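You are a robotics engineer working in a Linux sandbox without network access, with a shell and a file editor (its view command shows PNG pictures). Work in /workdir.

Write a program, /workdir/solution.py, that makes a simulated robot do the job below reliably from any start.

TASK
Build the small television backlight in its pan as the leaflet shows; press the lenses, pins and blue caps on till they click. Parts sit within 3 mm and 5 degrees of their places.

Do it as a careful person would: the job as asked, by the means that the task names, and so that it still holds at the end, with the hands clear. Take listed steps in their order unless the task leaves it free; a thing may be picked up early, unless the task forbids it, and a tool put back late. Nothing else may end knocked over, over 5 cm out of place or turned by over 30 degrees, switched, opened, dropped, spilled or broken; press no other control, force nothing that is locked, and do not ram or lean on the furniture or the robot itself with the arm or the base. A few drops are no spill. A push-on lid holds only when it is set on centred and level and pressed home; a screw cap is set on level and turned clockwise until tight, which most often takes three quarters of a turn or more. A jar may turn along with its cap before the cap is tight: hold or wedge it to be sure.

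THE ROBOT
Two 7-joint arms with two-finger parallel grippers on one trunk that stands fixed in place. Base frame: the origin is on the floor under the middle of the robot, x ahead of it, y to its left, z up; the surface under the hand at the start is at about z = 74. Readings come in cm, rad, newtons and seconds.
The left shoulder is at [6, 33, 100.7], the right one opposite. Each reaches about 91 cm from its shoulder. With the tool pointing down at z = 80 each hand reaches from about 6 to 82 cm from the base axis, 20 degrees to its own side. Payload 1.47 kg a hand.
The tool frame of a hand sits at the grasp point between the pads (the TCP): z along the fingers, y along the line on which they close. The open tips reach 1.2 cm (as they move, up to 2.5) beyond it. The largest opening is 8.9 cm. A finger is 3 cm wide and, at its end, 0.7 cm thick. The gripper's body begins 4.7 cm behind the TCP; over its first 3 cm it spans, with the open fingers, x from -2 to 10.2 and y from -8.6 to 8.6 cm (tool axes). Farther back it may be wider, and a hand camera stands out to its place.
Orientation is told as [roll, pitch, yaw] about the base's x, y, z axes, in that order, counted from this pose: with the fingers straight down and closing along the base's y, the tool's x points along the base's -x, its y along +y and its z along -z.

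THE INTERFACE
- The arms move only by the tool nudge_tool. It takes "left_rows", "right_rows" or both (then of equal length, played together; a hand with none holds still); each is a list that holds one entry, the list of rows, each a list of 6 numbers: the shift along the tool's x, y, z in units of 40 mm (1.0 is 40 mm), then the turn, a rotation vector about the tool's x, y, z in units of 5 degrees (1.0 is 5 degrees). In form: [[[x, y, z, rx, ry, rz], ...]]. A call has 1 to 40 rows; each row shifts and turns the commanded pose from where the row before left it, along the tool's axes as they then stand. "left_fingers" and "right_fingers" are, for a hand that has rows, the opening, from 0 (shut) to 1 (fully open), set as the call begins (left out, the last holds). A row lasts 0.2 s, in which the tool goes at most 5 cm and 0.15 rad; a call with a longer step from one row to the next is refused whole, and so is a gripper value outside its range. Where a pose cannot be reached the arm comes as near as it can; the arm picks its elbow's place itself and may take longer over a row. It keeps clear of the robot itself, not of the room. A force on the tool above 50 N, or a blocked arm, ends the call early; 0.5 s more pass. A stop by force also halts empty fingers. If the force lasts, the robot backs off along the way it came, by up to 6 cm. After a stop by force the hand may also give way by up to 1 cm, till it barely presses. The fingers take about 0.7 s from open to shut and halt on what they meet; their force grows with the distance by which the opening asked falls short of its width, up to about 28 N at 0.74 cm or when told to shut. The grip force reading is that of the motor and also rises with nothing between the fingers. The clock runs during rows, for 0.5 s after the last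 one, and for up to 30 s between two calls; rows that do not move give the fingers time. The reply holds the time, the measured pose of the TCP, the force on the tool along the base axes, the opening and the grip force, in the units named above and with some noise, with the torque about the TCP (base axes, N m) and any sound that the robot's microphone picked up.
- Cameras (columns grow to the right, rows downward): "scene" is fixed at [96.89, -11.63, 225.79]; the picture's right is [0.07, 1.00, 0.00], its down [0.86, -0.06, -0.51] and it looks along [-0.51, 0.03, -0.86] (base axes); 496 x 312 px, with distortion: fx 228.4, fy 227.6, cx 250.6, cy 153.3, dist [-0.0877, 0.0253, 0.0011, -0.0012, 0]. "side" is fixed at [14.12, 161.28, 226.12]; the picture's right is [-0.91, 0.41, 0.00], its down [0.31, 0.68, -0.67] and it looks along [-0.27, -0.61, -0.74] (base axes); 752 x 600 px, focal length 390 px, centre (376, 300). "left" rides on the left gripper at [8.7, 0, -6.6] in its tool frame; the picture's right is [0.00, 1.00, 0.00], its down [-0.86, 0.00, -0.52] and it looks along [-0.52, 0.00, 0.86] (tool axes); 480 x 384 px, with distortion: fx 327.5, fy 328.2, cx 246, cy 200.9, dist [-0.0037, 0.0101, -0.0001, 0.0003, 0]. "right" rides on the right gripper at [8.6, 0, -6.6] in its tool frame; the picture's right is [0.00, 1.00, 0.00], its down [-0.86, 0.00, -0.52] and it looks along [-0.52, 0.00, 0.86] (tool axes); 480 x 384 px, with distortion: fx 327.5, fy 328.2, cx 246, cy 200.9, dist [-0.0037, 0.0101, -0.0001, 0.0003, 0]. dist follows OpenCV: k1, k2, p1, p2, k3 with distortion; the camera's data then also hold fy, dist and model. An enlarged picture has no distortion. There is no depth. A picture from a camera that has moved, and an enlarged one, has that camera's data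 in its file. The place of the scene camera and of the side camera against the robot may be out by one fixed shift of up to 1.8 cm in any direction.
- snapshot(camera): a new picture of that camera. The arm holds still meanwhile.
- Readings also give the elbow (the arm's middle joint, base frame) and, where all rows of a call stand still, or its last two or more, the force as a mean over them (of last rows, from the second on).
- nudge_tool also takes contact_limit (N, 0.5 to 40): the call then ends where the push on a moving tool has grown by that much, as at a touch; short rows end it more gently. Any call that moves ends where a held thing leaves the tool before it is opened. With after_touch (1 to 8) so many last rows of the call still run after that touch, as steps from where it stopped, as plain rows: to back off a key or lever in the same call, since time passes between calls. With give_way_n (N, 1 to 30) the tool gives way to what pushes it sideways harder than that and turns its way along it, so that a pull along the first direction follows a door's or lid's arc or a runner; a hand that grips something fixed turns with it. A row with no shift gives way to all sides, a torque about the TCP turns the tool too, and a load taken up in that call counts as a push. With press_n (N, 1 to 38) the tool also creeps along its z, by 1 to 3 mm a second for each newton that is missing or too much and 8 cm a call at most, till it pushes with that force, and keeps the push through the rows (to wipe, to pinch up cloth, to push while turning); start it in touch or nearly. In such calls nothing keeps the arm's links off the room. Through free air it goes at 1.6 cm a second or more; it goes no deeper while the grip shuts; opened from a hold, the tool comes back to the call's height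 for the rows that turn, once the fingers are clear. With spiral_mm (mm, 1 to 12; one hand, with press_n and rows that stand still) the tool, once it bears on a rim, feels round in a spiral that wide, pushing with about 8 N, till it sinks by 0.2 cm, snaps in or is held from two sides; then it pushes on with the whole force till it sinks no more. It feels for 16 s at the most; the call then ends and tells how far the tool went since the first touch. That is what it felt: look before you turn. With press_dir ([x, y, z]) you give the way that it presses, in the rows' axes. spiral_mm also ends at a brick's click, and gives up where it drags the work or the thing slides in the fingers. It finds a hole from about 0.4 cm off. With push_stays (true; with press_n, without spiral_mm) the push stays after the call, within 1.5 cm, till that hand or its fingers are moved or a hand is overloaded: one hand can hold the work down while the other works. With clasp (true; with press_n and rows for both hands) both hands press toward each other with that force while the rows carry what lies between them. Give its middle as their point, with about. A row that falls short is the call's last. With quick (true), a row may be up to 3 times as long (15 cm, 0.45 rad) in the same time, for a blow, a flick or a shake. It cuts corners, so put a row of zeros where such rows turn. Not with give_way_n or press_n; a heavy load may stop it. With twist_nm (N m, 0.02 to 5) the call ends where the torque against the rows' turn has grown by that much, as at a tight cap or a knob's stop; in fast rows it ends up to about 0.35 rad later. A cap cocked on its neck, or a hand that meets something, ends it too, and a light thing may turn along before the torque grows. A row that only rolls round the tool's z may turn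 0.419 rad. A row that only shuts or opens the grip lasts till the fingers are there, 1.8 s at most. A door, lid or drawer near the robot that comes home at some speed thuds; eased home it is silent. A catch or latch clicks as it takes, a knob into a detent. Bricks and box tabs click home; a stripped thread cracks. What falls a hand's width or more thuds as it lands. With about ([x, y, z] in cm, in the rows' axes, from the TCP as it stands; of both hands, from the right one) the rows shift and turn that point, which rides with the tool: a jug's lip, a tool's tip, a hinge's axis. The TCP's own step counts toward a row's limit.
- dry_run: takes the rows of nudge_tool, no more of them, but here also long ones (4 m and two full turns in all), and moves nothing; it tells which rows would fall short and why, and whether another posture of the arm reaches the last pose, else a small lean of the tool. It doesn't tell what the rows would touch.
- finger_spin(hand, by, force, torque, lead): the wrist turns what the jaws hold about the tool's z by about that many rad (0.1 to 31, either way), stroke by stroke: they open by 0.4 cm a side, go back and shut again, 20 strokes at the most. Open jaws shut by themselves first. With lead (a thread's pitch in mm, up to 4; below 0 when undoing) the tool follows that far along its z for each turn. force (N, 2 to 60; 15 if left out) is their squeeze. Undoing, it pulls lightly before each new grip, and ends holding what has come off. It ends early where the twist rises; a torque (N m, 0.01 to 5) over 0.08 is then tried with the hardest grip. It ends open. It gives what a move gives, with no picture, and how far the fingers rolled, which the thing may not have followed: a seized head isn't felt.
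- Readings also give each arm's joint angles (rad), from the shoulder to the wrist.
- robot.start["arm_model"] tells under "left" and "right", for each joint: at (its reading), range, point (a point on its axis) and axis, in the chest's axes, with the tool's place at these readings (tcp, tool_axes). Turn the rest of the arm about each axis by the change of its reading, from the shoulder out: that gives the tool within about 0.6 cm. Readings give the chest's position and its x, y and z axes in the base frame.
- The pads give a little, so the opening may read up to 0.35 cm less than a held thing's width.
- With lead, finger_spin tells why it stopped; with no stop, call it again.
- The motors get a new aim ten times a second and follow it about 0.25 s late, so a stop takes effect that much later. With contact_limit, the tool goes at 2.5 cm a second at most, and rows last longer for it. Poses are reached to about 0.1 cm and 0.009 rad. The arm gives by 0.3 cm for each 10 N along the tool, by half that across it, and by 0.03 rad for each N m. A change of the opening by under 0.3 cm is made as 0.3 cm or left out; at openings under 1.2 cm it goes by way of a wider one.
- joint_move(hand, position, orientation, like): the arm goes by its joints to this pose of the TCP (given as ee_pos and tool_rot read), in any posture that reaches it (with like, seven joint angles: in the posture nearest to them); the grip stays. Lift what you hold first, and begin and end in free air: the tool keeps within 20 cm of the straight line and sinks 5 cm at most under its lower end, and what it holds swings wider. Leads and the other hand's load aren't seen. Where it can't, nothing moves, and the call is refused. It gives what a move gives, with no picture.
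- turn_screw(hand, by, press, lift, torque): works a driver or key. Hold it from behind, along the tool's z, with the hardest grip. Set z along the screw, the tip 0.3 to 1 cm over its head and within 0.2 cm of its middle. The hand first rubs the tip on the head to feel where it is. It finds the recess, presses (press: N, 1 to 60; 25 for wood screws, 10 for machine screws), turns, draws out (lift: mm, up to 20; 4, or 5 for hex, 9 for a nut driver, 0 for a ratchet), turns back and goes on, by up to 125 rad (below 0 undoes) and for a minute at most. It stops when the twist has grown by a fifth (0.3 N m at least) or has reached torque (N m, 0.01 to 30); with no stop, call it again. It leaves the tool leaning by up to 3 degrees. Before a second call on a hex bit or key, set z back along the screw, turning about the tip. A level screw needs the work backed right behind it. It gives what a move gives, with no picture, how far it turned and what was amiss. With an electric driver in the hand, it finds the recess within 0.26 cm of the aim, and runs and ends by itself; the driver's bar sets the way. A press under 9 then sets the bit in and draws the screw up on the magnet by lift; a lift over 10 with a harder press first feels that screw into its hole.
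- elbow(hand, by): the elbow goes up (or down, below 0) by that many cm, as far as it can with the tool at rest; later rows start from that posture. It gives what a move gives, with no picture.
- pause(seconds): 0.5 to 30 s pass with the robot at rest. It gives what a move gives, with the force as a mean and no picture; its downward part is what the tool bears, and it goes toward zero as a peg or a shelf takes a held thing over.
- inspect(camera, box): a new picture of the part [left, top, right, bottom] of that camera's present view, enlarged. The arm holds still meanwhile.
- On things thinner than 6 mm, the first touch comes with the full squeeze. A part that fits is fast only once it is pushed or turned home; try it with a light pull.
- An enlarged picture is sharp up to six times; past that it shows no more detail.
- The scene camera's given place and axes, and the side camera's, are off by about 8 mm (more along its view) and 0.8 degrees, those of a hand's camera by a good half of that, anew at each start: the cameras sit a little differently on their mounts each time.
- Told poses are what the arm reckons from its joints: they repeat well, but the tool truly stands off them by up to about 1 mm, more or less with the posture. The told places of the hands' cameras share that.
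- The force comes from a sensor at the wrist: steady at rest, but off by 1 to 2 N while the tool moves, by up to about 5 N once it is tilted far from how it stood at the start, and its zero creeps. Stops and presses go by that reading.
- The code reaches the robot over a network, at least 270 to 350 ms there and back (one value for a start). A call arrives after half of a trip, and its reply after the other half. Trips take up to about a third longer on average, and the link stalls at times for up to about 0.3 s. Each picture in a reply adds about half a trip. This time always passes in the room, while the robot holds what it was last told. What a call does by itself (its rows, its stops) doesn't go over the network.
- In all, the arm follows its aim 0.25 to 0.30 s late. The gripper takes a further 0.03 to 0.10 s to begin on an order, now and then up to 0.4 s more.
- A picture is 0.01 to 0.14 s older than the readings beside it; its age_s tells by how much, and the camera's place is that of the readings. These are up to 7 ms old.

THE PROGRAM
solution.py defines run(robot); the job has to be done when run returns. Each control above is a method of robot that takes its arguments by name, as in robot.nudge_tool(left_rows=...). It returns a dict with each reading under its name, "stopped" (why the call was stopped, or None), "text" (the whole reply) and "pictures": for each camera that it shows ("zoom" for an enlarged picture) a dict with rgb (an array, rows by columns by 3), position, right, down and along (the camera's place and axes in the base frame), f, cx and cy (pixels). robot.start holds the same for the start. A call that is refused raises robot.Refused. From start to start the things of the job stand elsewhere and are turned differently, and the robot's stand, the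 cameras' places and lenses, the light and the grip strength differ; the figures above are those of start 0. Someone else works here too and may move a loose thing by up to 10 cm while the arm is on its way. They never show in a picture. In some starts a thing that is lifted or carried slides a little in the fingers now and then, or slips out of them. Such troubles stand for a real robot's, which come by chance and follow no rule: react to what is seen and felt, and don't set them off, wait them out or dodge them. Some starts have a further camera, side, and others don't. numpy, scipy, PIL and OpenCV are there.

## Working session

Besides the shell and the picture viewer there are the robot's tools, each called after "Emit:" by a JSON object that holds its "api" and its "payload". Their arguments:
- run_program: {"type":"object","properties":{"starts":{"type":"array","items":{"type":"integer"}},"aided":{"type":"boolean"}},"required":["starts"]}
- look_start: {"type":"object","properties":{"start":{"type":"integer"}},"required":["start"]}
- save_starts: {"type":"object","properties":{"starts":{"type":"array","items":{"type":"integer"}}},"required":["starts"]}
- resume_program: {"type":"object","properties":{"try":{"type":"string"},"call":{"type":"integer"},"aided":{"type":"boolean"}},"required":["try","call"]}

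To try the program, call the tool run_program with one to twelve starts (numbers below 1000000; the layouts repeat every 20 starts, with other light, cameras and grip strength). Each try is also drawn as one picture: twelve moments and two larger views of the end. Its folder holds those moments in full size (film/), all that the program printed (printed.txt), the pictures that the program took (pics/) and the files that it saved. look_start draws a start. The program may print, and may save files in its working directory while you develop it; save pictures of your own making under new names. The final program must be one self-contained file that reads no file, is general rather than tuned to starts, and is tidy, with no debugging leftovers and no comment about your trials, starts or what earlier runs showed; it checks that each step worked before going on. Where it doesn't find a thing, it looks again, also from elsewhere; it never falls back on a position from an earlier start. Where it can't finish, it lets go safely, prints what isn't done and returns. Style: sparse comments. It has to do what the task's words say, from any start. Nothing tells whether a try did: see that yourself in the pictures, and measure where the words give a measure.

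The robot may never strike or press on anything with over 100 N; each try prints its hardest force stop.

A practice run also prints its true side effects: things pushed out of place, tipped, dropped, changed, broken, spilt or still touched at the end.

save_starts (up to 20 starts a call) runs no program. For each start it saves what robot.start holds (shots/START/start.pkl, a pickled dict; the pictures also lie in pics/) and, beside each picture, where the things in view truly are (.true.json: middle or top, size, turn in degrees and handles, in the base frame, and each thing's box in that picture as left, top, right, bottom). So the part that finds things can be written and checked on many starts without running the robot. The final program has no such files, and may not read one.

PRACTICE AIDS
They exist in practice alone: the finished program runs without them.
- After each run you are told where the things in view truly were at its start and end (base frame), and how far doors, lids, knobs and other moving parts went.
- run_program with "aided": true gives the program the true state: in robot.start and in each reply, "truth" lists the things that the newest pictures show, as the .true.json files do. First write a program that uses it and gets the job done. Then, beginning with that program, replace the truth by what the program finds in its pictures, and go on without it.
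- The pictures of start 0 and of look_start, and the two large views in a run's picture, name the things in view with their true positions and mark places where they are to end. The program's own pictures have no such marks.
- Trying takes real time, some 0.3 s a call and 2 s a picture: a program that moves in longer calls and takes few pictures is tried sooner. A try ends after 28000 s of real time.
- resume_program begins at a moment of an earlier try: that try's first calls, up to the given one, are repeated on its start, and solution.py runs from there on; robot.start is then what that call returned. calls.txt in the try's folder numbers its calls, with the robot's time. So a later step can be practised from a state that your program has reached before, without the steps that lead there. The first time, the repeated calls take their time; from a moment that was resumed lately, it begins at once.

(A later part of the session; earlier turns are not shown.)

```bash
cd /workdir; cat src/34_grasps.py src/40_moves.py
```

```text
class Grasp:
    """A way to hold a thing: the tool's pose in the thing's axes, the opening on it and the opening before."""

    def __init__(self, cost, pose, width, spare=0.7, give=0.0, use="fit"):
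        self.cost, self.pose, self.width, self.wide, self.give, self.use = cost, pose, width, width + spare, give, use


def pinch(rot, grip, avoid, edge=0, margin=0.1):
    """The pose of the fingertips whose pads best cover grip and keep off avoid; edge moves them to one side."""
    middle = grip.mean(0)
    grip, avoid = (grip - middle) @ rot, (avoid - middle) @ rot
    x = np.arange(-3.0, 3.0, 0.04)[:, None]
    tip = np.where(np.abs(avoid[:, 0] - x) < 1.5 + margin, avoid[:, 2] - margin, 9.0).min(1)
    tip = np.minimum(tip, grip[:, 2].max() + 0.7)
    depth = np.minimum(1.5 - np.abs(grip[:, 0] - x), tip[:, None] - grip[:, 2])
    cover = np.clip(depth, -0.05, 0.4).mean(1)
    k = np.argmax(cover - (0.5 if edge else 0.002) * np.abs(x[:, 0] - edge))
    return Pose(middle + rot @ vec(x[k, 0], 0, tip[k]), rot), cover[k]


def behind_tips(pose, width):
    return pose.shifted(-tip_at(width) * pose.axis)


def by_corner(point, rot, tilt, width):
    """The tool pose that has the lowest corner of the fingertips at the point."""
    return Pose(point - rot @ vec(-1.5 * np.sign(tilt), 0, tip_at(width)), rot)


def strip_grasps():
    for end, tilt, skew, roll, u in itertools.product((0, 180), (29, 22, 15, 37, 45, 54, -15, -28), (0, -13, 13, -26, 26),
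                                                      (0, -13, 13, -26, 26), np.arange(-4.2, 4.9, 1.0)):
        point = rot_z(end) @ vec(u, 0, -0.2 - 0.9 * np.sin(np.radians(abs(roll))))
        cost = abs(tilt - 29) / 14 + abs(skew) / 6 + abs(roll) / 5 + ((u + 2.2) / 2.0) ** 2 * (1 if u < -2 else 0.5)
        width = 1.8 / np.cos(np.radians(skew)) + 1.5 * np.sin(np.radians(abs(skew)))
        for spare in (0.9, 0.45):
            yield Grasp(cost + 0.6 / spare, by_corner(point, aim(end + skew, tilt, roll), tilt, 1.8), 1.8,
                        width - 1.8 + spare, 0.33, "shift" if roll else "fit")


def frame_grasps():
    """The best ones have a corner hole right under the camera."""
    places = [(u, -6.6, 0) for u in (0, -2.5, 2.5, -4.5, 4.5, -7, 7)] + [(10.6, v, 90) for v in (0, -2.5, 2.5)]
    for half, (u, v, way), end, tilt, roll in itertools.product((0, 180), places, (0, 180), (0, 12, 25, 38), (0, -12, 12)):
        pose = by_corner(vec(u, v, 0.2), aim(way + end, tilt, roll), tilt, 1.6)
        pose = pose.shifted(-1.3 * np.sign(tilt) * flat(pose.R[:, 0]))
        ahead = (6.6 if way else 10.6) - (v if way else u) * (-1 if end else 1)
        cost = tilt / 25 + abs(roll) / 3 + way / 30 + min(abs(ahead - 6.1) / 1.5, 3)
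        yield Grasp(cost, lying(0, 0, 0, half) @ pose, 1.6, 1.2, 0.1)


def diffuser_grasps():
    tab = np.array([(u, 0, 0.1) for u in np.arange(11.7, 13.3, 0.2)])
    avoid = np.array([(11.5, 0, z) for z in np.arange(-2, 0.3, 0.1)] + [(u, 0, -1.2) for u in np.arange(8, 18, 0.1)])
    for half, end, tilt, roll in itertools.product((0, 180), (0, 180), (0, 15, 30, 42), (0, -10, 10, -20, 20)):
        pose = pinch(aim(end, tilt, roll), tab, avoid)[0]
        yield Grasp(tilt / 25 + abs(roll) / 3 + end / 360, lying(0, 0, 0, half) @ behind_tips(pose, 2.4), 2.4, 1.2)
    for half, end, tilt, skew in itertools.product((0, 180), (0, 180), (30, 45), (-30, -15, 15, 30)):
        pose = by_corner(vec(12.6, 0, -0.5), aim(end + skew, tilt), tilt, 2.4)
        yield Grasp(abs(skew) / 5, lying(0, 0, 0, half) @ pose, 2.4, 1.6, use="shift")
    for half in (0, 180):
        yield Grasp(8, lying(0, 0, 0, half) @ by_corner(vec(11.6, 0, -0.2), aim(0, 8), 8, 2.4), 2.4, 1.2, 0.33)


def reflector_grasps():
    places = [(u, -5.85, 0) for u in (0, -2, 2, -4, 4, -6, 6)] + [(9.85, v, 90) for v in (0, -2, 2)]
    for half, (u, v, way), end, tilt in itertools.product((0, 180), places, (0, 180), (0, 15, 30, 42)):
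        wall = Pose((u, v, 1.78), rot_z(way) @ rot_x(26))
        pose = wall @ by_corner(vec(0, 0, -0.7 - tilt / 60), aim(end, tilt), tilt, 0.5)
        yield Grasp(tilt / 12 + (np.hypot(u, v) - 5.85) / 3, lying(0, 0, 0, half) @ pose, 0.1, 1.3)


# For each round kind: the stretches (from, to, radius) by which it can be gripped, the best first, and the
# height that the pads must stay above when it goes in.
WAISTS = {LENS: ([(0.1, 0.58, 0.88)], 0.02), CAP: ([(0.15, 1.15, 0.65)], 0.15),
          PIN: ([(0.4, 1.05, 0.42), (0.02, 0.11, 0.7), (-0.35, -0.1, 0.2)], 0.13)}
# The leans at which it rests, each with the leans from which it settles there.
RESTS = {LENS: [(0, 0, 35), (90, 75, 105), (180, 140, 180)], CAP: [(0, 0, 33), (90, 60, 122), (180, 147, 180)],
         PIN: [(38.5, 32, 46), (106, 62, 150), (180, 151, 180)]}
STROKE = 66


def ground_line(kind, rot, down):
    """Points along the plane on which the turned part would stand if this way were down."""
    reach = np.max(kind.solid[::7] @ rot.T @ down)
    return reach * down + np.outer(np.arange(-5, 5, 0.05), np.cross(EY, down))


@functools.lru_cache(None)
def round_pinch(kind, lean, tilt, skew, waist, use, edge):
    """A tool pose in the axes of a part that leans toward the camera's side, and how well the pads cover it."""
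    low, high, radius = WAISTS[kind][0][waist]
    rot, tool = rot_z(skew) @ rot_y(lean), aim(0, tilt)
    points = kind.solid[np.hypot(kind.solid[:, 0], kind.solid[:, 1]) > radius + 0.1] @ rot.T
    avoid = [points[np.abs(points[:, 1]) > radius - 0.05], ground_line(kind, rot, -UP)]
    if use == "fit":
        avoid.append(rot @ (WAISTS[kind][1] * UP) + np.outer(np.arange(-5, 5, 0.05), rot[:, 0]))
    elif use == "turn":
        avoid.append(ground_line(kind, rot, rot_y(STROKE - tilt) @ -UP))
    pose, cover = pinch(tool, np.outer(np.linspace(low, high, 7), rot[:, 2]), np.vstack(avoid), edge)
    return Pose(rot=rot.T) @ behind_tips(pose, 2 * radius), cover


def round_grasps(kind, pose):
    lean = round(angle(pose.axis, UP))
    level = min(lean, 180 - lean) < 12
    lean = 180 * (lean > 90) if level else lean
    turns = [(az, 1) for az in range(0, 360, 12)] if level else [(heading(pose.axis), 1), (heading(pose.axis), -1)]
    for (az, side), tilt, skew, waist in itertools.product(turns, (25, 15, 32, 39, 46, 54, 7, 0, -7), (0,) if level else (0, -15, 15, -30, 30),
                                                           range(len(WAISTS[kind][0]))):
        stance = rot_z(az) @ rot_y(lean) @ rot_z(90 - 90 * side)
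        use, cost = "shift", abs(tilt - 25) / 25
        if waist == 0 and not skew and -8 <= tilt + side * lean <= 50:
            use, cost = "fit", abs(tilt - 25) / 40 + abs(tilt + side * lean - 25) / 25
        elif side > 0 and abs(skew) < 20 and (waist == 0 or lean > 150):
            ends = [rest for rest, _, high in RESTS[kind] if lean - (STROKE - tilt) <= high and rest < lean - 25]
            use, cost = ("turn", abs(tilt) / 25) if ends else (use, cost)
        for edge in (0, -1.1, 1.1):
            tool, cover = round_pinch(kind, side * lean, tilt, skew, waist, use, edge)
            ways = [(1.0, 0), (0.5, 0)] + [(1.0, -14), (1.0, 14)] * (use == "shift" and not edge)
            for spare, roll in ways if cover > 0.08 else ():
                rolled = tool @ Pose((0, 0, 2.5), rot_x(roll)) @ Pose((0, 0, -2.5))
                yield Grasp(cost + 6 * (0.4 - cover) + abs(skew) / 8 + abs(roll) / 5 + waist + 0.7 / spare + abs(edge),
                            Pose(rot=pose.R.T @ stance) @ rolled, 2 * WAISTS[kind][0][waist][2], spare + abs(skew) / 25, 0.2, use)


@functools.lru_cache(None)
def fixed_grasps(kind):
    return list({STRIP: strip_grasps, FRAME: frame_grasps, DIFFUSER: diffuser_grasps, REFLECTOR: reflector_grasps}[kind]())


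def stack(poses):
    return np.array([p.p for p in poses]), np.array([p.R for p in poses])


# For each kind: its seats in the pan, how far above its seat it first meets anything, how far above it may
# be let go, and how far the fingers open to let go.
SEATS = {STRIP: ([lying(u, 0, BED, 90) for u in BEDS], 0.6, 0.1, 0.8),
         LENS: ([lying(u, v, BED + 0.16) for u, v in LEDS], 0.2, 0.1, 0.8),
         REFLECTOR: ([lying(0, 0, BED + 0.16)], 1.9, 1.8, 0.9),
         PIN: ([lying(u, v, SOCKET + 0.01) for u, v in SOCKETS], 0.55, 0.1, 0.8),
         DIFFUSER: ([lying(0, 0, RIM)], POST_TOP - RIM, 0.1, 0.8),
         FRAME: ([lying(0, 0, RIM + 0.2)], POST_TOP - RIM - 0.2, 0.2, 0.8),
         CAP: ([lying(u, v, RIM + 1.1) for u, v in POSTS], POST_TOP - RIM - 1.1, 0.1, 0.8)}


def plan_seat(arm, heights, pan, kind, hold, width, seats):
    """The easiest (cost, seat, turn about it) for a part that sits at hold in the tool's axes, or None."""
    turns = range(0, 360, 12) if kind.round else (0, 180)
    options = [(seat, yaw) for seat in seats for yaw in turns]
    back = hold.inv()
    p, rot = stack([pan @ seat @ lying(0, 0, 0, yaw) for seat, yaw in options])
    p, rot = p + rot @ back.p, rot @ back.R
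    costs = arm.strain(p, rot) + np.where((rot[:, 2, 2] < -0.55) & (rot[:, 2, 0] > -0.5), 0, np.inf)
    for k in np.argsort(costs)[:40]:
        if np.isfinite(costs[k]):
            gap = arm.clearance(heights, Pose(p[k], rot[k]), width, width + SEATS[kind][3])
            if gap > -SEATS[kind][2]:
                return costs[k] - 2 * min(gap, 0), *options[k]
    return None


def plan_pick(arms, heights, thing, pan, seats, present=None):
    """The easiest (cost, arm, grasp) for the thing, or None; present is an (arm, tool pose) to keep near to.

    Without seats the thing is only to be moved."""
    kind = thing.kind
    grasps = list(round_grasps(kind, thing.pose)) if kind.round else fixed_grasps(kind)
    under = thing.pose(kind.underside)
    if not grasps or kind is STRIP and np.mean(heights.at(under) > under[:, 2] + 0.65) > 0.2:
        return None
    p, rot = stack([g.pose for g in grasps])
    p, rot = thing.pose(p), thing.pose.R @ rot
    detour = {"fit": 0.0, "turn": 8.0, "shift": 16.0} if seats else {"fit": 0.0, "turn": 0.0, "shift": 2.0}
    own = np.array([g.cost + detour[g.use] for g in grasps])
    own[(rot[:, 2, 2] > -0.55) | (rot[:, 2, 0] < -0.4)] = np.inf
    unlike = lambda tool: np.linalg.norm(p - tool.p, axis=1) + 3 * np.linalg.norm(rot - tool.R, axis=(1, 2))
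    for tool in thing.missed:
        own += 5 * np.exp(-unlike(tool) / 2.5)
    best, onward = None, {}
    for arm in arms:
        costs = own + arm.strain(p, rot)
        if present:
            costs += 0.3 * np.minimum(unlike(present[1]), 4) if arm is present[0] else 1.5
        for k in np.argsort(costs)[:4000]:
            if costs[k] >= (best[0] if best else np.inf):
                break
            grasp, tool = grasps[k], Pose(p[k], rot[k])
            gap = arm.clearance(heights, tool, grasp.width, grasp.wide)
            if gap < -grasp.give:
                continue
            cost = costs[k] - 6 * min(gap, 0)
            if grasp.use == "fit" and seats:
                key = (arm.side, *np.round(rot[k, 2], 2)) if kind.round else (arm.side, *np.round(grasp.pose.p, 2))
                if key not in onward:
                    onward[key] = plan_seat(arm, heights, pan, kind, grasp.pose.inv(), grasp.width, seats)
                cost += onward[key][0] if onward[key] else detour["shift"]
            if not best or cost < best[0]:
                best = cost, arm, grasp
    return best


def plan_rest(arm, helper, bench, spared):
    """The tool pose at which to set the load down, well away from the spared things and handy for the helper."""
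    kind, hold, heights = arm.load.kind, arm.hold, bench.heights(arm.load)
    taken = (heights.z > bench.table + 0.01) | swell((Heights(bench.level, spared).z > bench.table).astype(np.uint8), 2.5)
    room = cv2.distanceTransform(bench.top & (1 - taken), cv2.DIST_L2, 5) * CELL
    spots = grid(1.5, 0.0).reshape(-1, 3)
    spots = spots[(room[cells(spots)] > 2.0) & (np.linalg.norm(spots - flat(helper.shoulder), axis=1) < 76)]
    _, tilt, roll = attitude(arm.origin.R if kind.round else hold.R.T)
    stances = [(0.0, tilt, roll)]
    if arm.grasp.use == "turn":
        lean = lambda t: angle(aim(0, t) @ hold.axis, UP)
        stances = [(0.1 * abs(lean(t) - rest), t, 0) for t in range(30, STROKE + 5, 3) for rest, low, high in RESTS[kind]
                   if low <= lean(t) <= high and rest < lean(tilt) - 25] + [(20.0, tilt, roll)]
    rots = [(cost, aim(az, t, r)) for cost, t, r in stances for az in range(0, 360, 15)]
    away = np.degrees(np.arctan2(*(spots - helper.shoulder)[:, 1::-1].T))
    far = np.linalg.norm(spots - flat(helper.shoulder), axis=1)
    handy = 0.3 * np.maximum(np.abs(far - 56) - 7, 0) + 0.02 * np.linalg.norm(spots - flat(arm.goal.p), axis=1)
    p, rot, costs = [], [], []
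    for cost, r in rots:
        part = Pose(r @ hold.p, r @ hold.R)
        points = part(kind.solid[::len(kind.solid) // (40 if kind.round else 300) + 1]) - flat(part(kind.middle))
        least = room[cells(spots[:, None] + points)].min(1)
        own = cost + handy + np.where(least > 0.4, 0.8 * np.maximum(3.5 - least, 0) ** 2, np.inf)
        if kind.round and 20 < angle(part.axis, UP) < 160:
            own += 0.06 * np.maximum(np.abs(wrap(heading(part.axis) - away)) - 80, 0)
        p.append(spots - flat(part(kind.middle)) + (bench.table - part(kind.underside)[:, 2].min()) * UP)
        rot.append(np.broadcast_to(r, (len(spots), 3, 3)))
        costs.append(own)
    p, rot, costs = np.vstack(p), np.vstack(rot), np.concatenate(costs)
    costs += arm.strain(p, rot)
    for k in np.argsort(costs)[:3000]:
        if np.isfinite(costs[k]) and arm.clearance(heights, Pose(p[k], rot[k]), arm.width, arm.width + 1.2) > -0.35:
            return Pose(p[k], rot[k])
    return arm.origin


def plan_slide(arms, heights, pose, shift):
    """An (arm, tool pose) from which the shut fingertips can drag a strip by the shift, or None."""
    options = [(arm, by_corner(pose((u, 0, 0.16)), aim(arm.bearing(pose.p) + turned, tilt), tilt, 0.0))
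               for u in (0, -1.2, 1.2, -4, 4) for tilt in (20, 12, 32, 45) for turned in (0, -35, 35, -70, 70) for arm in arms]
    for arm, tool in options:
        way = [tool.shifted(t * shift) for t in np.linspace(0, 1, 2 + int(norm(shift)))]
        if arm.strain(*stack(way)).max() < 2 and all(arm.clearance(heights, p, 0.0, 0.0) > 0.05 for p in way):
            return arm, tool
    return None


def plan_drag(arms, bench, thing, seats):
    """The (arm, tool pose, shift) that drags a strip to where it is the easiest to take, or None."""
    heights, top, best = bench.heights(thing), bench.top, (np.inf, None)
    under = thing.pose(slab(4.9, 0.7, 0.0)[::17])
    for distance, way in itertools.product((2.0, 4.0, 7.0, 11.0, 16.0), range(0, 360, 30)):
        shift = rot_z(thing.pose.yaw + way) @ EX * distance
        swept = np.vstack([under + t * shift for t in np.linspace(0.8 / distance, 1, int(2 * distance))])
        if 0.4 * distance < best[0] - 2 and top[cells(swept)].all() and np.all(heights.at(swept) < swept[:, 2] + 0.1):
            plan = plan_pick(arms, heights, Thing(STRIP, thing.pose.shifted(shift)), bench.pan.pose, seats)
            cost = plan[0] + 0.4 * distance + 4 / distance if plan else np.inf
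            slide = cost < best[0] and plan_slide(arms, heights, thing.pose, shift)
            best = (cost, (*slide, shift)) if slide else best
    return best[1]
SWEEPS = [[(76, 30), (50, 30), (50, 6), (76, 6), (76, -12), (50, -12), (50, -34), (76, -34), (76, -56), (50, -56)],
          [(82, 42), (62, 42), (44, 42), (44, 18), (63, 18), (84, 18), (83, -3), (63, -3), (44, -3), (44, -24),
           (63, -24), (84, -24), (84, -45), (63, -45), (44, -45), (55, -66), (76, -66)]]


class Crew:
    """The two arms over the bench: getting about and looking."""

    def __init__(self, robot):
        self.robot = robot
        self.arms = [Arm(robot, "left"), Arm(robot, "right")]
        self.bench = Bench(74.0)
        self.busy = None

    def nearest(self, point):
        return min(self.arms, key=lambda arm: norm(flat(point - arm.shoulder)))

    def rest_pose(self, arm):
        return Pose((55, 58 * arm.sign, self.bench.table + 21), aim(20 * arm.sign, 15))

    def park(self):
        arm, self.busy = self.busy, None
        if arm and not self.cross(arm, self.rest_pose(arm)):
            self.untangle(arm)

    def untangle(self, arm):
        """Brings the joints back to the middle of their range, by way of a pose with the upper arm upright."""
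        rest = self.rest_pose(arm)
        self.cross(arm, rest.shifted(vec(-6, -3 * arm.sign, 1)), margin=4.0)
        arm.rise(max(0.0, self.bench.table + 18 - arm.goal.p[2]), 2.0)
        try:
            arm.unwind(rest)
        except self.robot.Refused:
            print(f"the {arm.side} arm keeps its posture")

    def cross(self, arm, goal, width=None, margin=1.6):
        """Takes the hand and its load up, across and down, clear of everything; returns whether it got there."""
        heights = self.bench.heights(arm.load)
        wide = max(arm.width, width or 0)
        near, far = hand_points(round(wide, 1), round(wide, 1))
        gaps = []
        for pose in [arm.goal] + arm.path(arm.goal, goal, 2.0):
            gaps += [heights.gap(pose(near[::3]), True), heights.gap(pose(far), True)]
            if arm.load:
                gaps.append(heights.gap((pose @ arm.hold)(arm.load.kind.underside), True))
        lift = max(0.0, margin - min(gaps)) * UP
        start = arm.goal.shifted(lift)
        if wide > arm.width + 3 and gaps[0] < 4:
            arm.move(start.shifted(2 * UP), step=2.0)
        rise = arm.path(arm.goal, start, 1.5) + [start] if start.p[2] > arm.goal.p[2] + 0.2 else []
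        arm.play(rise + arm.path(start, goal.shifted(lift), 3.0 if arm.load else 4.5), width=width)
        arm.check_load()
        if norm(flat(arm.at.p - goal.p)) > 1.5 or norm(rotvec_of(arm.at.R @ goal.R.T)) > 0.15:
            return False
        if norm(arm.goal.p - goal.p) > 0.01:
            arm.move(goal, step=1.5)
            arm.check_load()
        return arm.is_at(goal)

    def travel(self, arm, goal, width=None):
        if self.busy is not arm:
            self.park()
        self.busy = arm
        if goal.p[2] < self.bench.table + 15 and (abs(arm.joints[2]) > 1.9 or abs(arm.joints[4]) > 2.4) and not arm.load:
            print("      untangle", arm.joints)  # DEV
            self.untangle(arm)
        if not self.cross(arm, goal, width):
            print("      fell short", arm.at.p - goal.p, arm.joints)  # DEV
            self.untangle(arm)
            if not self.cross(arm, goal, width, 2.5):
                raise Setback("the arm can't get there")

    def overview(self, places):
        """A view from above of each place."""
        views = {arm: [] for arm in self.arms}
        for x, y in places:
            point = vec(x, y, self.bench.table)
            arm = self.nearest(point)
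            tries = [arm.facing(point, az, tilt, 32) for az, tilt in ((0, 31), (arm.bearing(point), 38), (arm.bearing(point), 50))]
            pose = next((p for p, cost in zip(tries, arm.strain(*stack(tries))) if cost < 1.5), tries[-1])
            if self.busy is not arm:
                self.park()
            self.busy = arm
            if not self.cross(arm, pose, OPEN) and norm(arm.at.p - pose.p) > 5:
                self.untangle(arm)
                self.cross(arm, pose, OPEN)
            views[arm].append(arm.picture())
        for arm, own in views.items():
            if own and not arm.calibrated:
                arm.calibrate(own)
        return [view for own in views.values() for view in own]

    def survey(self):
        for arm in self.arms:
            arm.unwind(Pose((44, 47 * arm.sign, self.bench.table + 24), aim(0, 25)))
        bench, views = self.bench, []
        for sweep in SWEEPS:
            views += self.overview(sweep)
            for kind in COUNTS:
                if kind is LENS:
                    bench.chart(views)
                bench.find(views, kind)
            if not any(bench.missing(kind) for kind in (PAN, STRIP, REFLECTOR, DIFFUSER, FRAME)):
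                break
        bench.chart(views)

    def search(self, kind, about=None):
        """Looks for parts of this kind, first about a point and then all over the bench; returns whether any turned up."""
        bench, views, known = self.bench, [], len(self.bench.all(kind))
        nearby = [] if about is None else [[(np.clip(about[0] + dx, 44, 84), about[1] + dy) for dx, dy in ((-5, 6), (5, 0), (-5, -6))]]
        for sweep in nearby + SWEEPS:
            fresh = self.overview(sweep)
            views = fresh if len(views) < 5 else views + fresh
            bench.find(views, kind, True)
            print("   search", kind.name, [(t.pose.p.round(1), round(t.pose.score, 2)) for t in bench.all(kind)[known:]])  # DEV
            if len(bench.all(kind)) > known:
                bench.chart(fresh)
                return True
        return False
```

```bash
cd /workdir; cat src/42_measure.py src/44_job.py
```

```text
def has_hole(views, pose):
    """Whether the end of a cap that shows best is its open one, and which end that is (0 or 1)."""
    ends = [(view, end) for view in views for end in (0, 1)]
    view, end = max(ends, key=lambda e: (2 * e[1] - 1) * pose.axis @ unit(e[0].pose.p - pose.p))
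    inner, outer = [tint([view], pose(ring(0, 0, 1.19 * end, r)[:, :3]), vec(0.2, 0.4, 0.4)) for r in (0.17, 0.52)]
    return np.nanmedian(outer) - np.nanmean(inner) > 0.15, end


def remeasure(thing, heights):
    """The thing's pose in its close views, or None if it isn't where it was."""
    kind, views, pose = thing.kind, thing.views, thing.pose
    if kind.round:
        base = float(np.median(heights.at(pose(kind.solid[::9]))))
        if kind is LENS and angle(pose.axis, UP) < 10 and len(views) == 1:
            base = float(heights.at(pose.p))
            found = fit(views, kind.shape, Pose(flat(pose.p) + base * UP), (0.3, 0.3, 0.02, 0, 0, 0), (0.5, 0.2, 0.1))
            return found if found.score > 0.3 and overlap(views, kind, found) > 0.5 else None
        found = fit_round(views, kind, thing.middle, base, pose)
        lean = min(RESTS[kind], key=lambda rest: abs(rest[0] - angle(found.axis, UP)))[0]
        rested = resting(kind, rot_z(heading(found.axis)) @ rot_y(lean), found(kind.middle), base)
        rested = fit(views, kind.shape, rested, (0.1, 0.1, 0.04, 0, 0, 5), (0.2, 0.1), 120)
        rested.score = np.sqrt(rested.score * overlap(views, kind, rested))
        print("      round", round(found.score, 2), round(angle(found.axis, UP)), round(rested.score, 2), found(kind.middle), rested(kind.middle))  # DEV
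        found = rested if rested.score > found.score - 0.04 else found
        if found.score < 0.5:
            return None
        if kind is CAP:
            hole, end = has_hole(views, found)
            if hole == bool(end):
                return found @ Pose(1.19 * UP, rot_x(180))
        return found
    if kind is STRIP:
        starts = [pose] + [Pose(pose.p + dz * UP, aim_strip(pose) @ rot_x(roll)) for dz in (-0.6, 0, 0.6) for roll in (-25, 0, 25)]
        found = max((fit(views, kind.shape, start, (0.3, 0.3, 0.3, 7, 7, 2), (0.6, 0.3, 0.15, 0.08), 300) for start in starts),
                    key=lambda f: f.score)
        print("      strip", round(found.score, 2), lit(views, found), found.p, angle(found.axis, UP))  # DEV
        found = levelled(views, kind, found, heights)
        return found if found.score > 0.55 - 0.15 * lit(views, found) else None
    found = fit(views, kind.shape, pose, (0.5, 0.5, 0.1, 0.5, 0.5, 2), (1.0, 0.4, 0.15, 0.1))
    print("      large", round(found.score, 2), found.p, angle(found.axis, UP))  # DEV
    found = levelled(views, kind, found, heights)
    return found if found.score > 0.45 else None


def levelled(views, kind, pose, heights):
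    """The pose lying level on what is under it, if that suits the views about as well."""
    bases = set(np.percentile(heights.at(pose(kind.underside)), (30, 60, 94), method="nearest"))
    fits = [fit(views, kind.shape, lying(*pose.p[:2], z, pose.yaw), (0.2, 0.2, 0, 0, 0, 1), (0.5, 0.2, 0.08), 300)
            for z in bases if abs(z - pose.p[2]) < 0.7]
    best = max(fits, key=lambda f: f.score, default=pose)
    print("      level", round(best.score, 2), best.p)  # DEV
    return best if best.score > pose.score - 0.08 else pose


def aim_strip(pose):
    """The strip's axes without its roll about its length."""
    along = pose.R[:, 0]
    return rot_z(heading(along)) @ rot_y(angle(along, UP) - 90)


def landmarks(bench):
    """The edges by which the pan is placed, as far as it is built."""
    fitted = lambda kind: [t for t in bench.all(kind) if t.seat is not None]
    if fitted(FRAME):
        return Shape(moved(FRAME.shape.rows, fitted(FRAME)[0].seat))
    if fitted(DIFFUSER):
        return Shape(moved(DIFFUSER.shape.rows, fitted(DIFFUSER)[0].seat))
    if fitted(REFLECTOR):
        return Shape(loop(oblong(11.27, 7.27), RIM), *[ring(u, v, SOCKET, 0.21, -1, 16) for u, v in SOCKETS])
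    covered = [t.seat.p[0] for t in fitted(STRIP)]
    return Shape(RIM_EDGES, BED_EDGES[[all(abs(u - c) > 1.2 for c in covered) for u in BED_EDGES[:, 0]]])


def moved(rows, pose):
    return np.c_[pose(rows[:, :3]), rows[:, 3:6] @ pose.R.T, rows[:, 6], rows[:, 7:] @ pose.R.T]


def shroud(view, kind, pose):
    """Leaves out of the view what the part hides."""
    bars = [((-11.4, v - 0.8), (11.4, v + 0.8)) for v in (-6.6, 6.6)] + [((u - 0.8, -7.4), (u + 0.8, 7.4)) for u in (-10.6, 10.6)]
    plates = [((-11.1, -7.1), (11.1, 7.1)), ((-13.3, -1.2), (13.3, 1.2))]
    low, high = kind.hull.min(0), kind.hull.max(0)
    for a, b in {FRAME: bars, DIFFUSER: plates}.get(kind, [(low[:2], high[:2])]):
        points = pose(box_points(vec(*a, low[2]), vec(*b, high[2]), 1.0))
        ahead = points[(points - view.pose.p) @ view.pose.axis > 1.0]
        if len(ahead):
            view.cover(ahead)


def measure_hold(view, kind, hold):
    """How the part sits in the hand: as it was taken, unless another pose suits the view clearly better."""
    wide = {LENS: (0.3, 0.04, 0.05, 0, 0, 0), STRIP: (0.4, 0.15, 0.4, 4, 8, 3)}.get(kind, (0.3, 0.04, 0.3, 1, 10, 1) if kind.round else (0.4, 0.3, 0.3, 3, 3, 2))
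    held = Shape(kind.shape.edges((view.tool @ hold).inv()(view.pose.p))) if kind is LENS else kind.shape
    loose = fit([view], held, hold, wide, (0.7, 0.35, 0.15, 0.07), axes=view.tool)
    level = Pose(view.tool.p)
    start = level.inv() @ view.tool @ hold
    firm = fit([view], held, start, (0.1, 0.1, 0.0 if kind.round else 0.03, 0, 0, 0 if kind.round else 1), (0.3, 0.15, 0.07), axes=level)
    print("      hold firm %.2f" % firm.score, firm.p - start.p, round(wrap(firm.yaw - start.yaw), 2), "loose %.2f" % loose.score, view.tool.R @ (loose.p - hold.p), np.degrees(rotvec_of(loose.R @ hold.R.T)))  # DEV
    return loose if loose.score > firm.score + 0.09 else view.tool.inv() @ level @ firm


def measure_pan(views, bench):
    return fit(views, landmarks(bench), bench.pan.pose, (0.3, 0.3, 0.05, 0.1, 0.1, 1.0), (0.9, 0.4, 0.2, 0.1))


def measure_seat(view, bench, kind, seat):
    """The seat as placed by what lies right at it."""
    if kind is LENS:
        strip = min((t.seat for t in bench.all(STRIP)), key=lambda s: norm(s.p - (bench.pan.pose.inv() @ seat).p))
        marks = moved(STRIP.shape.rows, seat.inv() @ bench.pan.pose @ strip)
        marks = np.vstack([marks[np.abs(marks[:, 1]) < 3], ring(0, 0, 0.1, 0.245, 0, 30)])
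    elif kind is PIN:
        marks = ring(0, 0, 0, 0.21, -1, 24)
    else:
        return seat
    found = fit([view], Shape(marks), seat, (0.08, 0.08, 0, 0, 0, 0), (0.25, 0.1))
    print("      seat %.2f" % found.score, found.p - seat.p)  # DEV
    return found if found.score > 0.4 else seat
HOVER = 3.5
STEPS = (STRIP, LENS, REFLECTOR, PIN, DIFFUSER, FRAME, CAP)
TIME_LIMIT = 3000.0


class Job(Crew):
    def free_seats(self, kind):
        taken = [t.seat.p for t in self.bench.all(kind) if t.seat is not None]
        return [seat for seat in SEATS[kind][0] if all(norm(flat(seat.p - p)) > 1 for p in taken)]

    def plan(self, thing, seats, present=None, heights=None):
        return plan_pick(self.arms, heights or self.bench.heights(thing), thing, self.bench.pan.pose, seats, present)

    def install(self, kind):
        """Fits all the parts of a kind; returns whether they are in."""
        bench = self.bench
        for _ in range(8 + 5 * COUNTS[kind]):
            if not self.free_seats(kind) or max(arm.reply["time"] for arm in self.arms) > TIME_LIMIT:
                break
            if not bench.loose(kind) and not self.search(kind):
                break
            thing = min(bench.loose(kind), key=lambda t: t.tries - 0.5 * t.pose.p[2] + 0.002 * norm(t.pose.p - bench.pan.pose.p))
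            if thing.cramped:
                self.attempt(self.make_room, thing)
            self.attempt(self.fit_part, thing)
            self.checkpoint()  # DEV
        return not self.free_seats(kind)

    def attempt(self, step, thing):
        """Does a step with the thing; after a setback the hands are emptied and a lost part is looked for."""
        try:
            if thing in self.bench.things:
                step(thing)
        except Setback as setback:
            print(f"{thing.kind.name}: {setback}")
            thing.tries += 1
            thing.cramped = isinstance(setback, Cramped)
            if isinstance(setback, Lost):
                self.bench.things.remove(setback.thing)
                self.search(setback.thing.kind, setback.thing.middle)
            elif self.busy and self.busy.load:
                self.attempt(self.put_back, self.busy.load)

    def fit_part(self, thing):
        """Takes the thing and fits it, or sets it down where it can be taken better."""
        kind, bench = thing.kind, self.bench
        arm = self.pick(thing, self.free_seats(kind))
        self.feel(arm)
        for _ in range(4 * (arm.grasp.use != "turn")):
            choice = plan_seat(arm, bench.heights(thing), bench.pan.pose, kind, arm.hold, arm.width, self.free_seats(kind))
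            if not choice:
                break
            if self.push_home(arm, self.sight(arm, *choice[1:])):
                return self.leave(arm, choice[1] @ lying(0, 0, 0, choice[2]))
            arm.rise(2.0, 0.5)
            self.feel(arm)
        self.set_down(arm)

    def move_aside(self, thing, spared=()):
        arm = self.pick(thing, [])
        self.feel(arm)
        self.set_down(arm, spared)

    def make_room(self, thing):
        """Moves away a loose part that is in the way, or else drags the thing out of its corner."""
        bench, seats = self.bench, self.free_seats(thing.kind)
        thing.cramped = False
        if self.plan(thing, seats):
            return
        apart = lambda other: np.linalg.norm(other.pose(other.kind.underside) - thing.middle, axis=1).min()
        others = [t for kind in (STRIP, PIN, CAP, FRAME, REFLECTOR) for t in bench.loose(kind) if t is not thing and apart(t) < 8]
        for other in sorted(others, key=apart):
            if self.plan(thing, seats, heights=bench.heights(thing, other)) and self.plan(other, []):
                return self.move_aside(other, [thing])
        drag = thing.kind is STRIP and plan_drag(self.arms, bench, thing, seats)
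        if drag:
            arm, tool, shift = drag
            print("   drag", arm.side, tool.p, attitude(tool.R), shift)  # DEV
            self.travel(arm, tool.shifted(HOVER * UP), 0.0)
            arm.lower(HOVER - 0.6, 0.5, 4.0) or arm.lower(1.0, 0.09, 2.0)
            arm.press(4.0, 4)
            arm.press(4.0, 1, arm.path(arm.goal, arm.goal.shifted(shift), 0.4))
            arm.rise(HOVER, 0.7)
            thing.pose = thing.pose.shifted(shift)

    def clear_rim(self):
        """Moves the caps that the diffuser and the frame would put out of reach."""
        bench = self.bench
        while bench.missing(CAP) > 0 and self.search(CAP):
            pass
        for _ in range(3):
            for cap in bench.loose(CAP):
                later = Heights(bench.ground, [t for t in bench.things if t is not cap and t.kind not in (DIFFUSER, FRAME)] + self.covers())
                beyond = np.abs(bench.pan.pose.inv()(cap.middle)[:2]) - (11.3, 7.3)
                if beyond.max() < 2.5 or not self.plan(cap, [], heights=later):
                    self.attempt(self.move_aside, cap)

    def covers(self):
        return [Thing(kind, self.bench.pan.pose @ SEATS[kind][0][0]) for kind in (DIFFUSER, FRAME)]

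    def examine(self, arm, thing, hover, width):
        """Looks at the thing on the way to the hover pose and from it."""
        kind, poses = thing.kind, [hover]
        if not thing.views and kind in (STRIP, PIN, CAP) or kind is LENS and thing.tries:
            aside = unit(flat(hover.R[:, 1])) * np.sign(hover.R[:, 1] @ (arm.shoulder - hover.p))
            poses.insert(0, hover.shifted(5.5 * aside + 2 * UP))
        heights = self.bench.heights()
        for pose in poses:
            self.travel(arm, pose.shifted(max(0.0, 0.8 - arm.clearance(heights, pose, width, width)) * UP), width)
            thing.views = thing.views[-2:] + [arm.picture(thing.pose(kind.hull), 1.3)]
        found = remeasure(thing, self.bench.heights(thing))
        if found is None:
            raise Lost(thing, "it isn't where it was seen")
        thing.pose = found

    def approach(self, thing, seats):
        """Looks closely at the thing till it is clear how to take it; returns the arm and the grasp."""
        plan, thing.views = self.plan(thing, seats), []
        for _ in range(4):
            if plan:
                arm, tool, width = plan[1], thing.pose @ plan[2].pose, plan[2].wide
            else:
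                arm, width = self.nearest(thing.middle), 4.0
                tool = by_corner(thing.middle + 2 * UP, aim(arm.bearing(thing.middle), 42), 42, width)
            self.examine(arm, thing, tool.shifted(HOVER * UP), width)
            plan = self.plan(thing, seats, (arm, tool))
            if not plan:
                raise Cramped("there is no room for the fingers")
            step = tool.inv() @ thing.pose @ plan[2].pose
            if plan[1] is arm and norm(step.p) < 3.2 and norm(rotvec_of(step.R)) < 0.45:
                break
        print("   pick", thing.kind.name, plan[1].side, plan[2].use, round(plan[0], 1), (thing.pose @ plan[2].pose).p.round(1), attitude((thing.pose @ plan[2].pose).R).round())  # DEV
        return plan[1:]

    def pick(self, thing, seats):
        """Takes the thing; returns the arm that has it."""
        arm, grasp = self.approach(thing, seats)
        tool, tips = thing.pose @ grasp.pose, vec(0, 0, 2.5)
        thing.missed.append(tool)
        self.travel(arm, tool.shifted(HOVER * UP), grasp.wide)
        short = lambda: arm.at(tips)[2] - tool(tips)[2]
        touched = arm.lower(HOVER - 0.7, 0.5, 4.0)
        if not touched:
            arm.settle(tool.shifted(0.7 * UP), tips[None], 0.12)
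            thin = grasp.give > 0.3
            touched = arm.lower(short() + 0.15 * thin, 0.09, 2.0)
            if thin and touched:
                arm.play([arm.goal.shifted(0.25 * arm.down)])
        if short() < grasp.give + 0.25:
            if touched:
                arm.grip(grasp.width - 0.1)
            arm.grip(0)
        print("      short %.2f %s width %.2f" % (short(), touched, arm.width), arm.force)  # DEV
        if abs(arm.width - grasp.width) > 0.45 + 0.5 * (grasp.use == "shift") * (arm.width > grasp.width) or arm.asked:
            arm.grip(max(grasp.wide, arm.width + 0.4))
            arm.rise(HOVER)
            raise Setback("the fingers didn't close on it")
        arm.take(thing, grasp)
        arm.rise(2.0, 0.5)
        return arm

    def feel(self, arm, points=()):
        """Looks at how the load sits in the fingers; returns the view, which also shows the points."""
        arm.check_load()
        kind = arm.load.kind
        view = arm.picture(np.vstack([(arm.at @ arm.hold)(kind.hull), *points]), 0.9)
        arm.hold = measure_hold(view, kind, arm.hold)
        return view

    def sight(self, arm, seat, yaw):
        """Looks at the held part beside its seat; returns the pose in which it is to end."""
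        kind, bench = arm.load.kind, self.bench
        for second in (False, True):
            target = bench.pan.pose @ seat @ lying(0, 0, 0, yaw)
            tool = target @ arm.hold.inv()
            back = unit(flat(tool.R[:, 1]) if kind in (STRIP, FRAME) else -flat(tool.R[:, 0]))
            back *= np.sign(back @ (arm.shoulder - tool.p)) if kind in (STRIP, FRAME) else 1
            self.travel(arm, tool.shifted((SEATS[kind][1] + 2.2) * UP + 2.0 * back))
            close = self.feel(arm, [target(kind.hull)])
            view = arm.picture() if kind.round or kind is STRIP else close
            for v in (view, close):
                shroud(v, kind, arm.at @ arm.hold)
            pan = measure_pan([view], bench)
            print("      pan %.2f" % pan.score, pan.p - bench.pan.pose.p, round(pan.yaw - bench.pan.pose.yaw, 2), round(angle(pan.axis, UP), 2))  # DEV
            near = norm(pan.p - bench.pan.pose.p) < 0.4
            if pan.score > (0.4 if second else 0.6 if near else 0.7):
                bench.move_pan(pan)
                break
            if not second:
                self.find_pan(arm)
        target = measure_seat(close, bench, kind, bench.pan.pose @ seat) @ lying(0, 0, 0, yaw)
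        bench.move_pan(lying(*bench.pan.pose.p[:2], bench.table, bench.pan.pose.yaw))
        now = arm.goal.R @ arm.hold.R
        return Pose(target.p, upright(now[:, 2]).T @ now if kind.round else rot_z(target.yaw))

    def find_pan(self, arm):
        bench = self.bench
        built = Kind(PAN.name, landmarks(bench), [PAN.hull], RIM)
        views = []
        for distance, aside in ((28, 0), (34, 7)):
            self.cross(arm, arm.facing(bench.pan.pose.p + aside * EY, 0, 28, distance, -8))
            views.append(arm.picture())
            if arm.load:
                shroud(views[-1], arm.load.kind, arm.at @ arm.hold)
        for pose in find_large(views, built, bench.table):
            print("      pan found %.2f" % pose.score, pose.p - bench.pan.pose.p, pose.yaw)  # DEV
            bench.move_pan(lying(*pose.p[:2], bench.table, bench.pan.pose.yaw + wrap(pose.yaw - bench.pan.pose.yaw, 180)))

    def push_home(self, arm, target):
        """Lowers the held part onto its seat; returns whether it got there."""
        kind = arm.load.kind
        entry, drop = SEATS[kind][1:3]
        above = target.shifted((entry + 0.3) * UP) @ arm.hold.inv()
        arm.move(above.shifted(1.0 * UP), above, step=1.0)
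        arm.settle(above, arm.hold(kind.hull), 0.06 if kind.round else 0.09)
        arm.check_load()
        print("      aim", attitude(above.R).round(), arm.at(arm.hold.p) - above(arm.hold.p), np.degrees(rotvec_of(arm.at.R @ above.R.T)))  # DEV
        height = lambda: arm.at(arm.hold.p)[2] - target.p[2]
        arm.clicked = False
        if kind.round:
            arm.lower(height() + 0.2, 0.1, 3.0)
            print("      down", round(height(), 2))  # DEV
            for options in ({}, {"spiral_mm": 3.5}):
                if not arm.clicked:
                    arm.press(30, 5, **options)
                    print("      press", arm.force, arm.clicked, arm.at(arm.hold.p) - target.p)  # DEV
                    arm.press(1.5, 4)
            return arm.clicked
        if kind is not REFLECTOR:
            arm.lower(0.85, 0.04, 5.0, 0.1)
            print("      sway", round(height(), 2), arm.force)  # DEV
        arm.lower(height() + 0.2, 0.12, 4.0)
        print("      down", round(height(), 2), arm.force)  # DEV
        return height() < drop + 0.2

    def leave(self, arm, seat):
        """Lets the part go and checks that it sits in its seat."""
        thing, kind, bench = arm.load, arm.load.kind, self.bench
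        arm.release(SEATS[kind][3])
        arm.rise(HOVER)
        thing.pose = bench.pan.pose @ seat
        if not kind.round:
            if kind is not STRIP:
                self.cross(arm, arm.facing(thing.pose.p, 0, 28, 26, -3))
            view = arm.picture(thing.pose(kind.hull), 3.5)
            found = fit([view], kind.shape, thing.pose, (0.3, 0.3, 0.1, 1, 1, 1.5), (0.8, 0.4, 0.2, 0.1))
            shroud(view, kind, found)
            pan = measure_pan([view], bench)
            pan = pan if pan.score > 0.6 and kind in (STRIP, REFLECTOR) else bench.pan.pose
            misses = (pan.inv() @ found)(kind.hull[::2]) - seat(kind.hull[::2])
            print("      seated %.2f pan %.2f" % (found.score, getattr(pan, "score", 0)), misses.round(2).tolist())  # DEV
            if found.score < 0.4:
                raise Lost(thing, "it isn't in its place")
            if np.abs(misses[:, :2]).max() > 0.45:
                thing.pose = found
                raise Setback("it doesn't sit right")
        thing.seat = seat

    def set_down(self, arm, spared=()):
        bench = self.bench
        tool = plan_rest(arm, self.nearest(bench.pan.pose.p), bench, [*spared, *self.covers()])
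        print("   set down", tool.p, attitude(tool.R), angle((tool @ arm.hold).axis, UP))  # DEV
        self.travel(arm, tool.shifted(2.0 * UP))
        arm.load.missed = []
        self.let_go(arm, 2.0)

    def put_back(self, thing):
        arm = self.busy
        back = self.cross(arm, arm.origin.shifted(2.0 * UP), margin=3.0)
        self.let_go(arm, 2.0 if back else arm.at.p[2] - self.bench.table)

    def let_go(self, arm, depth):
        """Lowers the load till it rests, and leaves it there."""
        arm.lower(depth - 0.5, 0.4, 4.0) or arm.lower(1.0, 0.06, 1.5)
        arm.load.pose = arm.at @ arm.hold
        arm.release(1.0)
        arm.rise(HOVER, 0.7)

    def build(self):
        """Does the steps in their order; returns the kinds that are not all in."""
        self.survey()
        for k, kind in enumerate(STEPS):
            if kind is DIFFUSER:
                self.clear_rim()
            if not self.bench.all(PAN) or not self.install(kind):
                return STEPS[k:]
        return ()


def run(robot):
    job = Job(robot)
    undone = job.build()
    job.park()
    print("Not done: " + ", ".join(kind.name for kind in undone) if undone else "The backlight is built.")
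```

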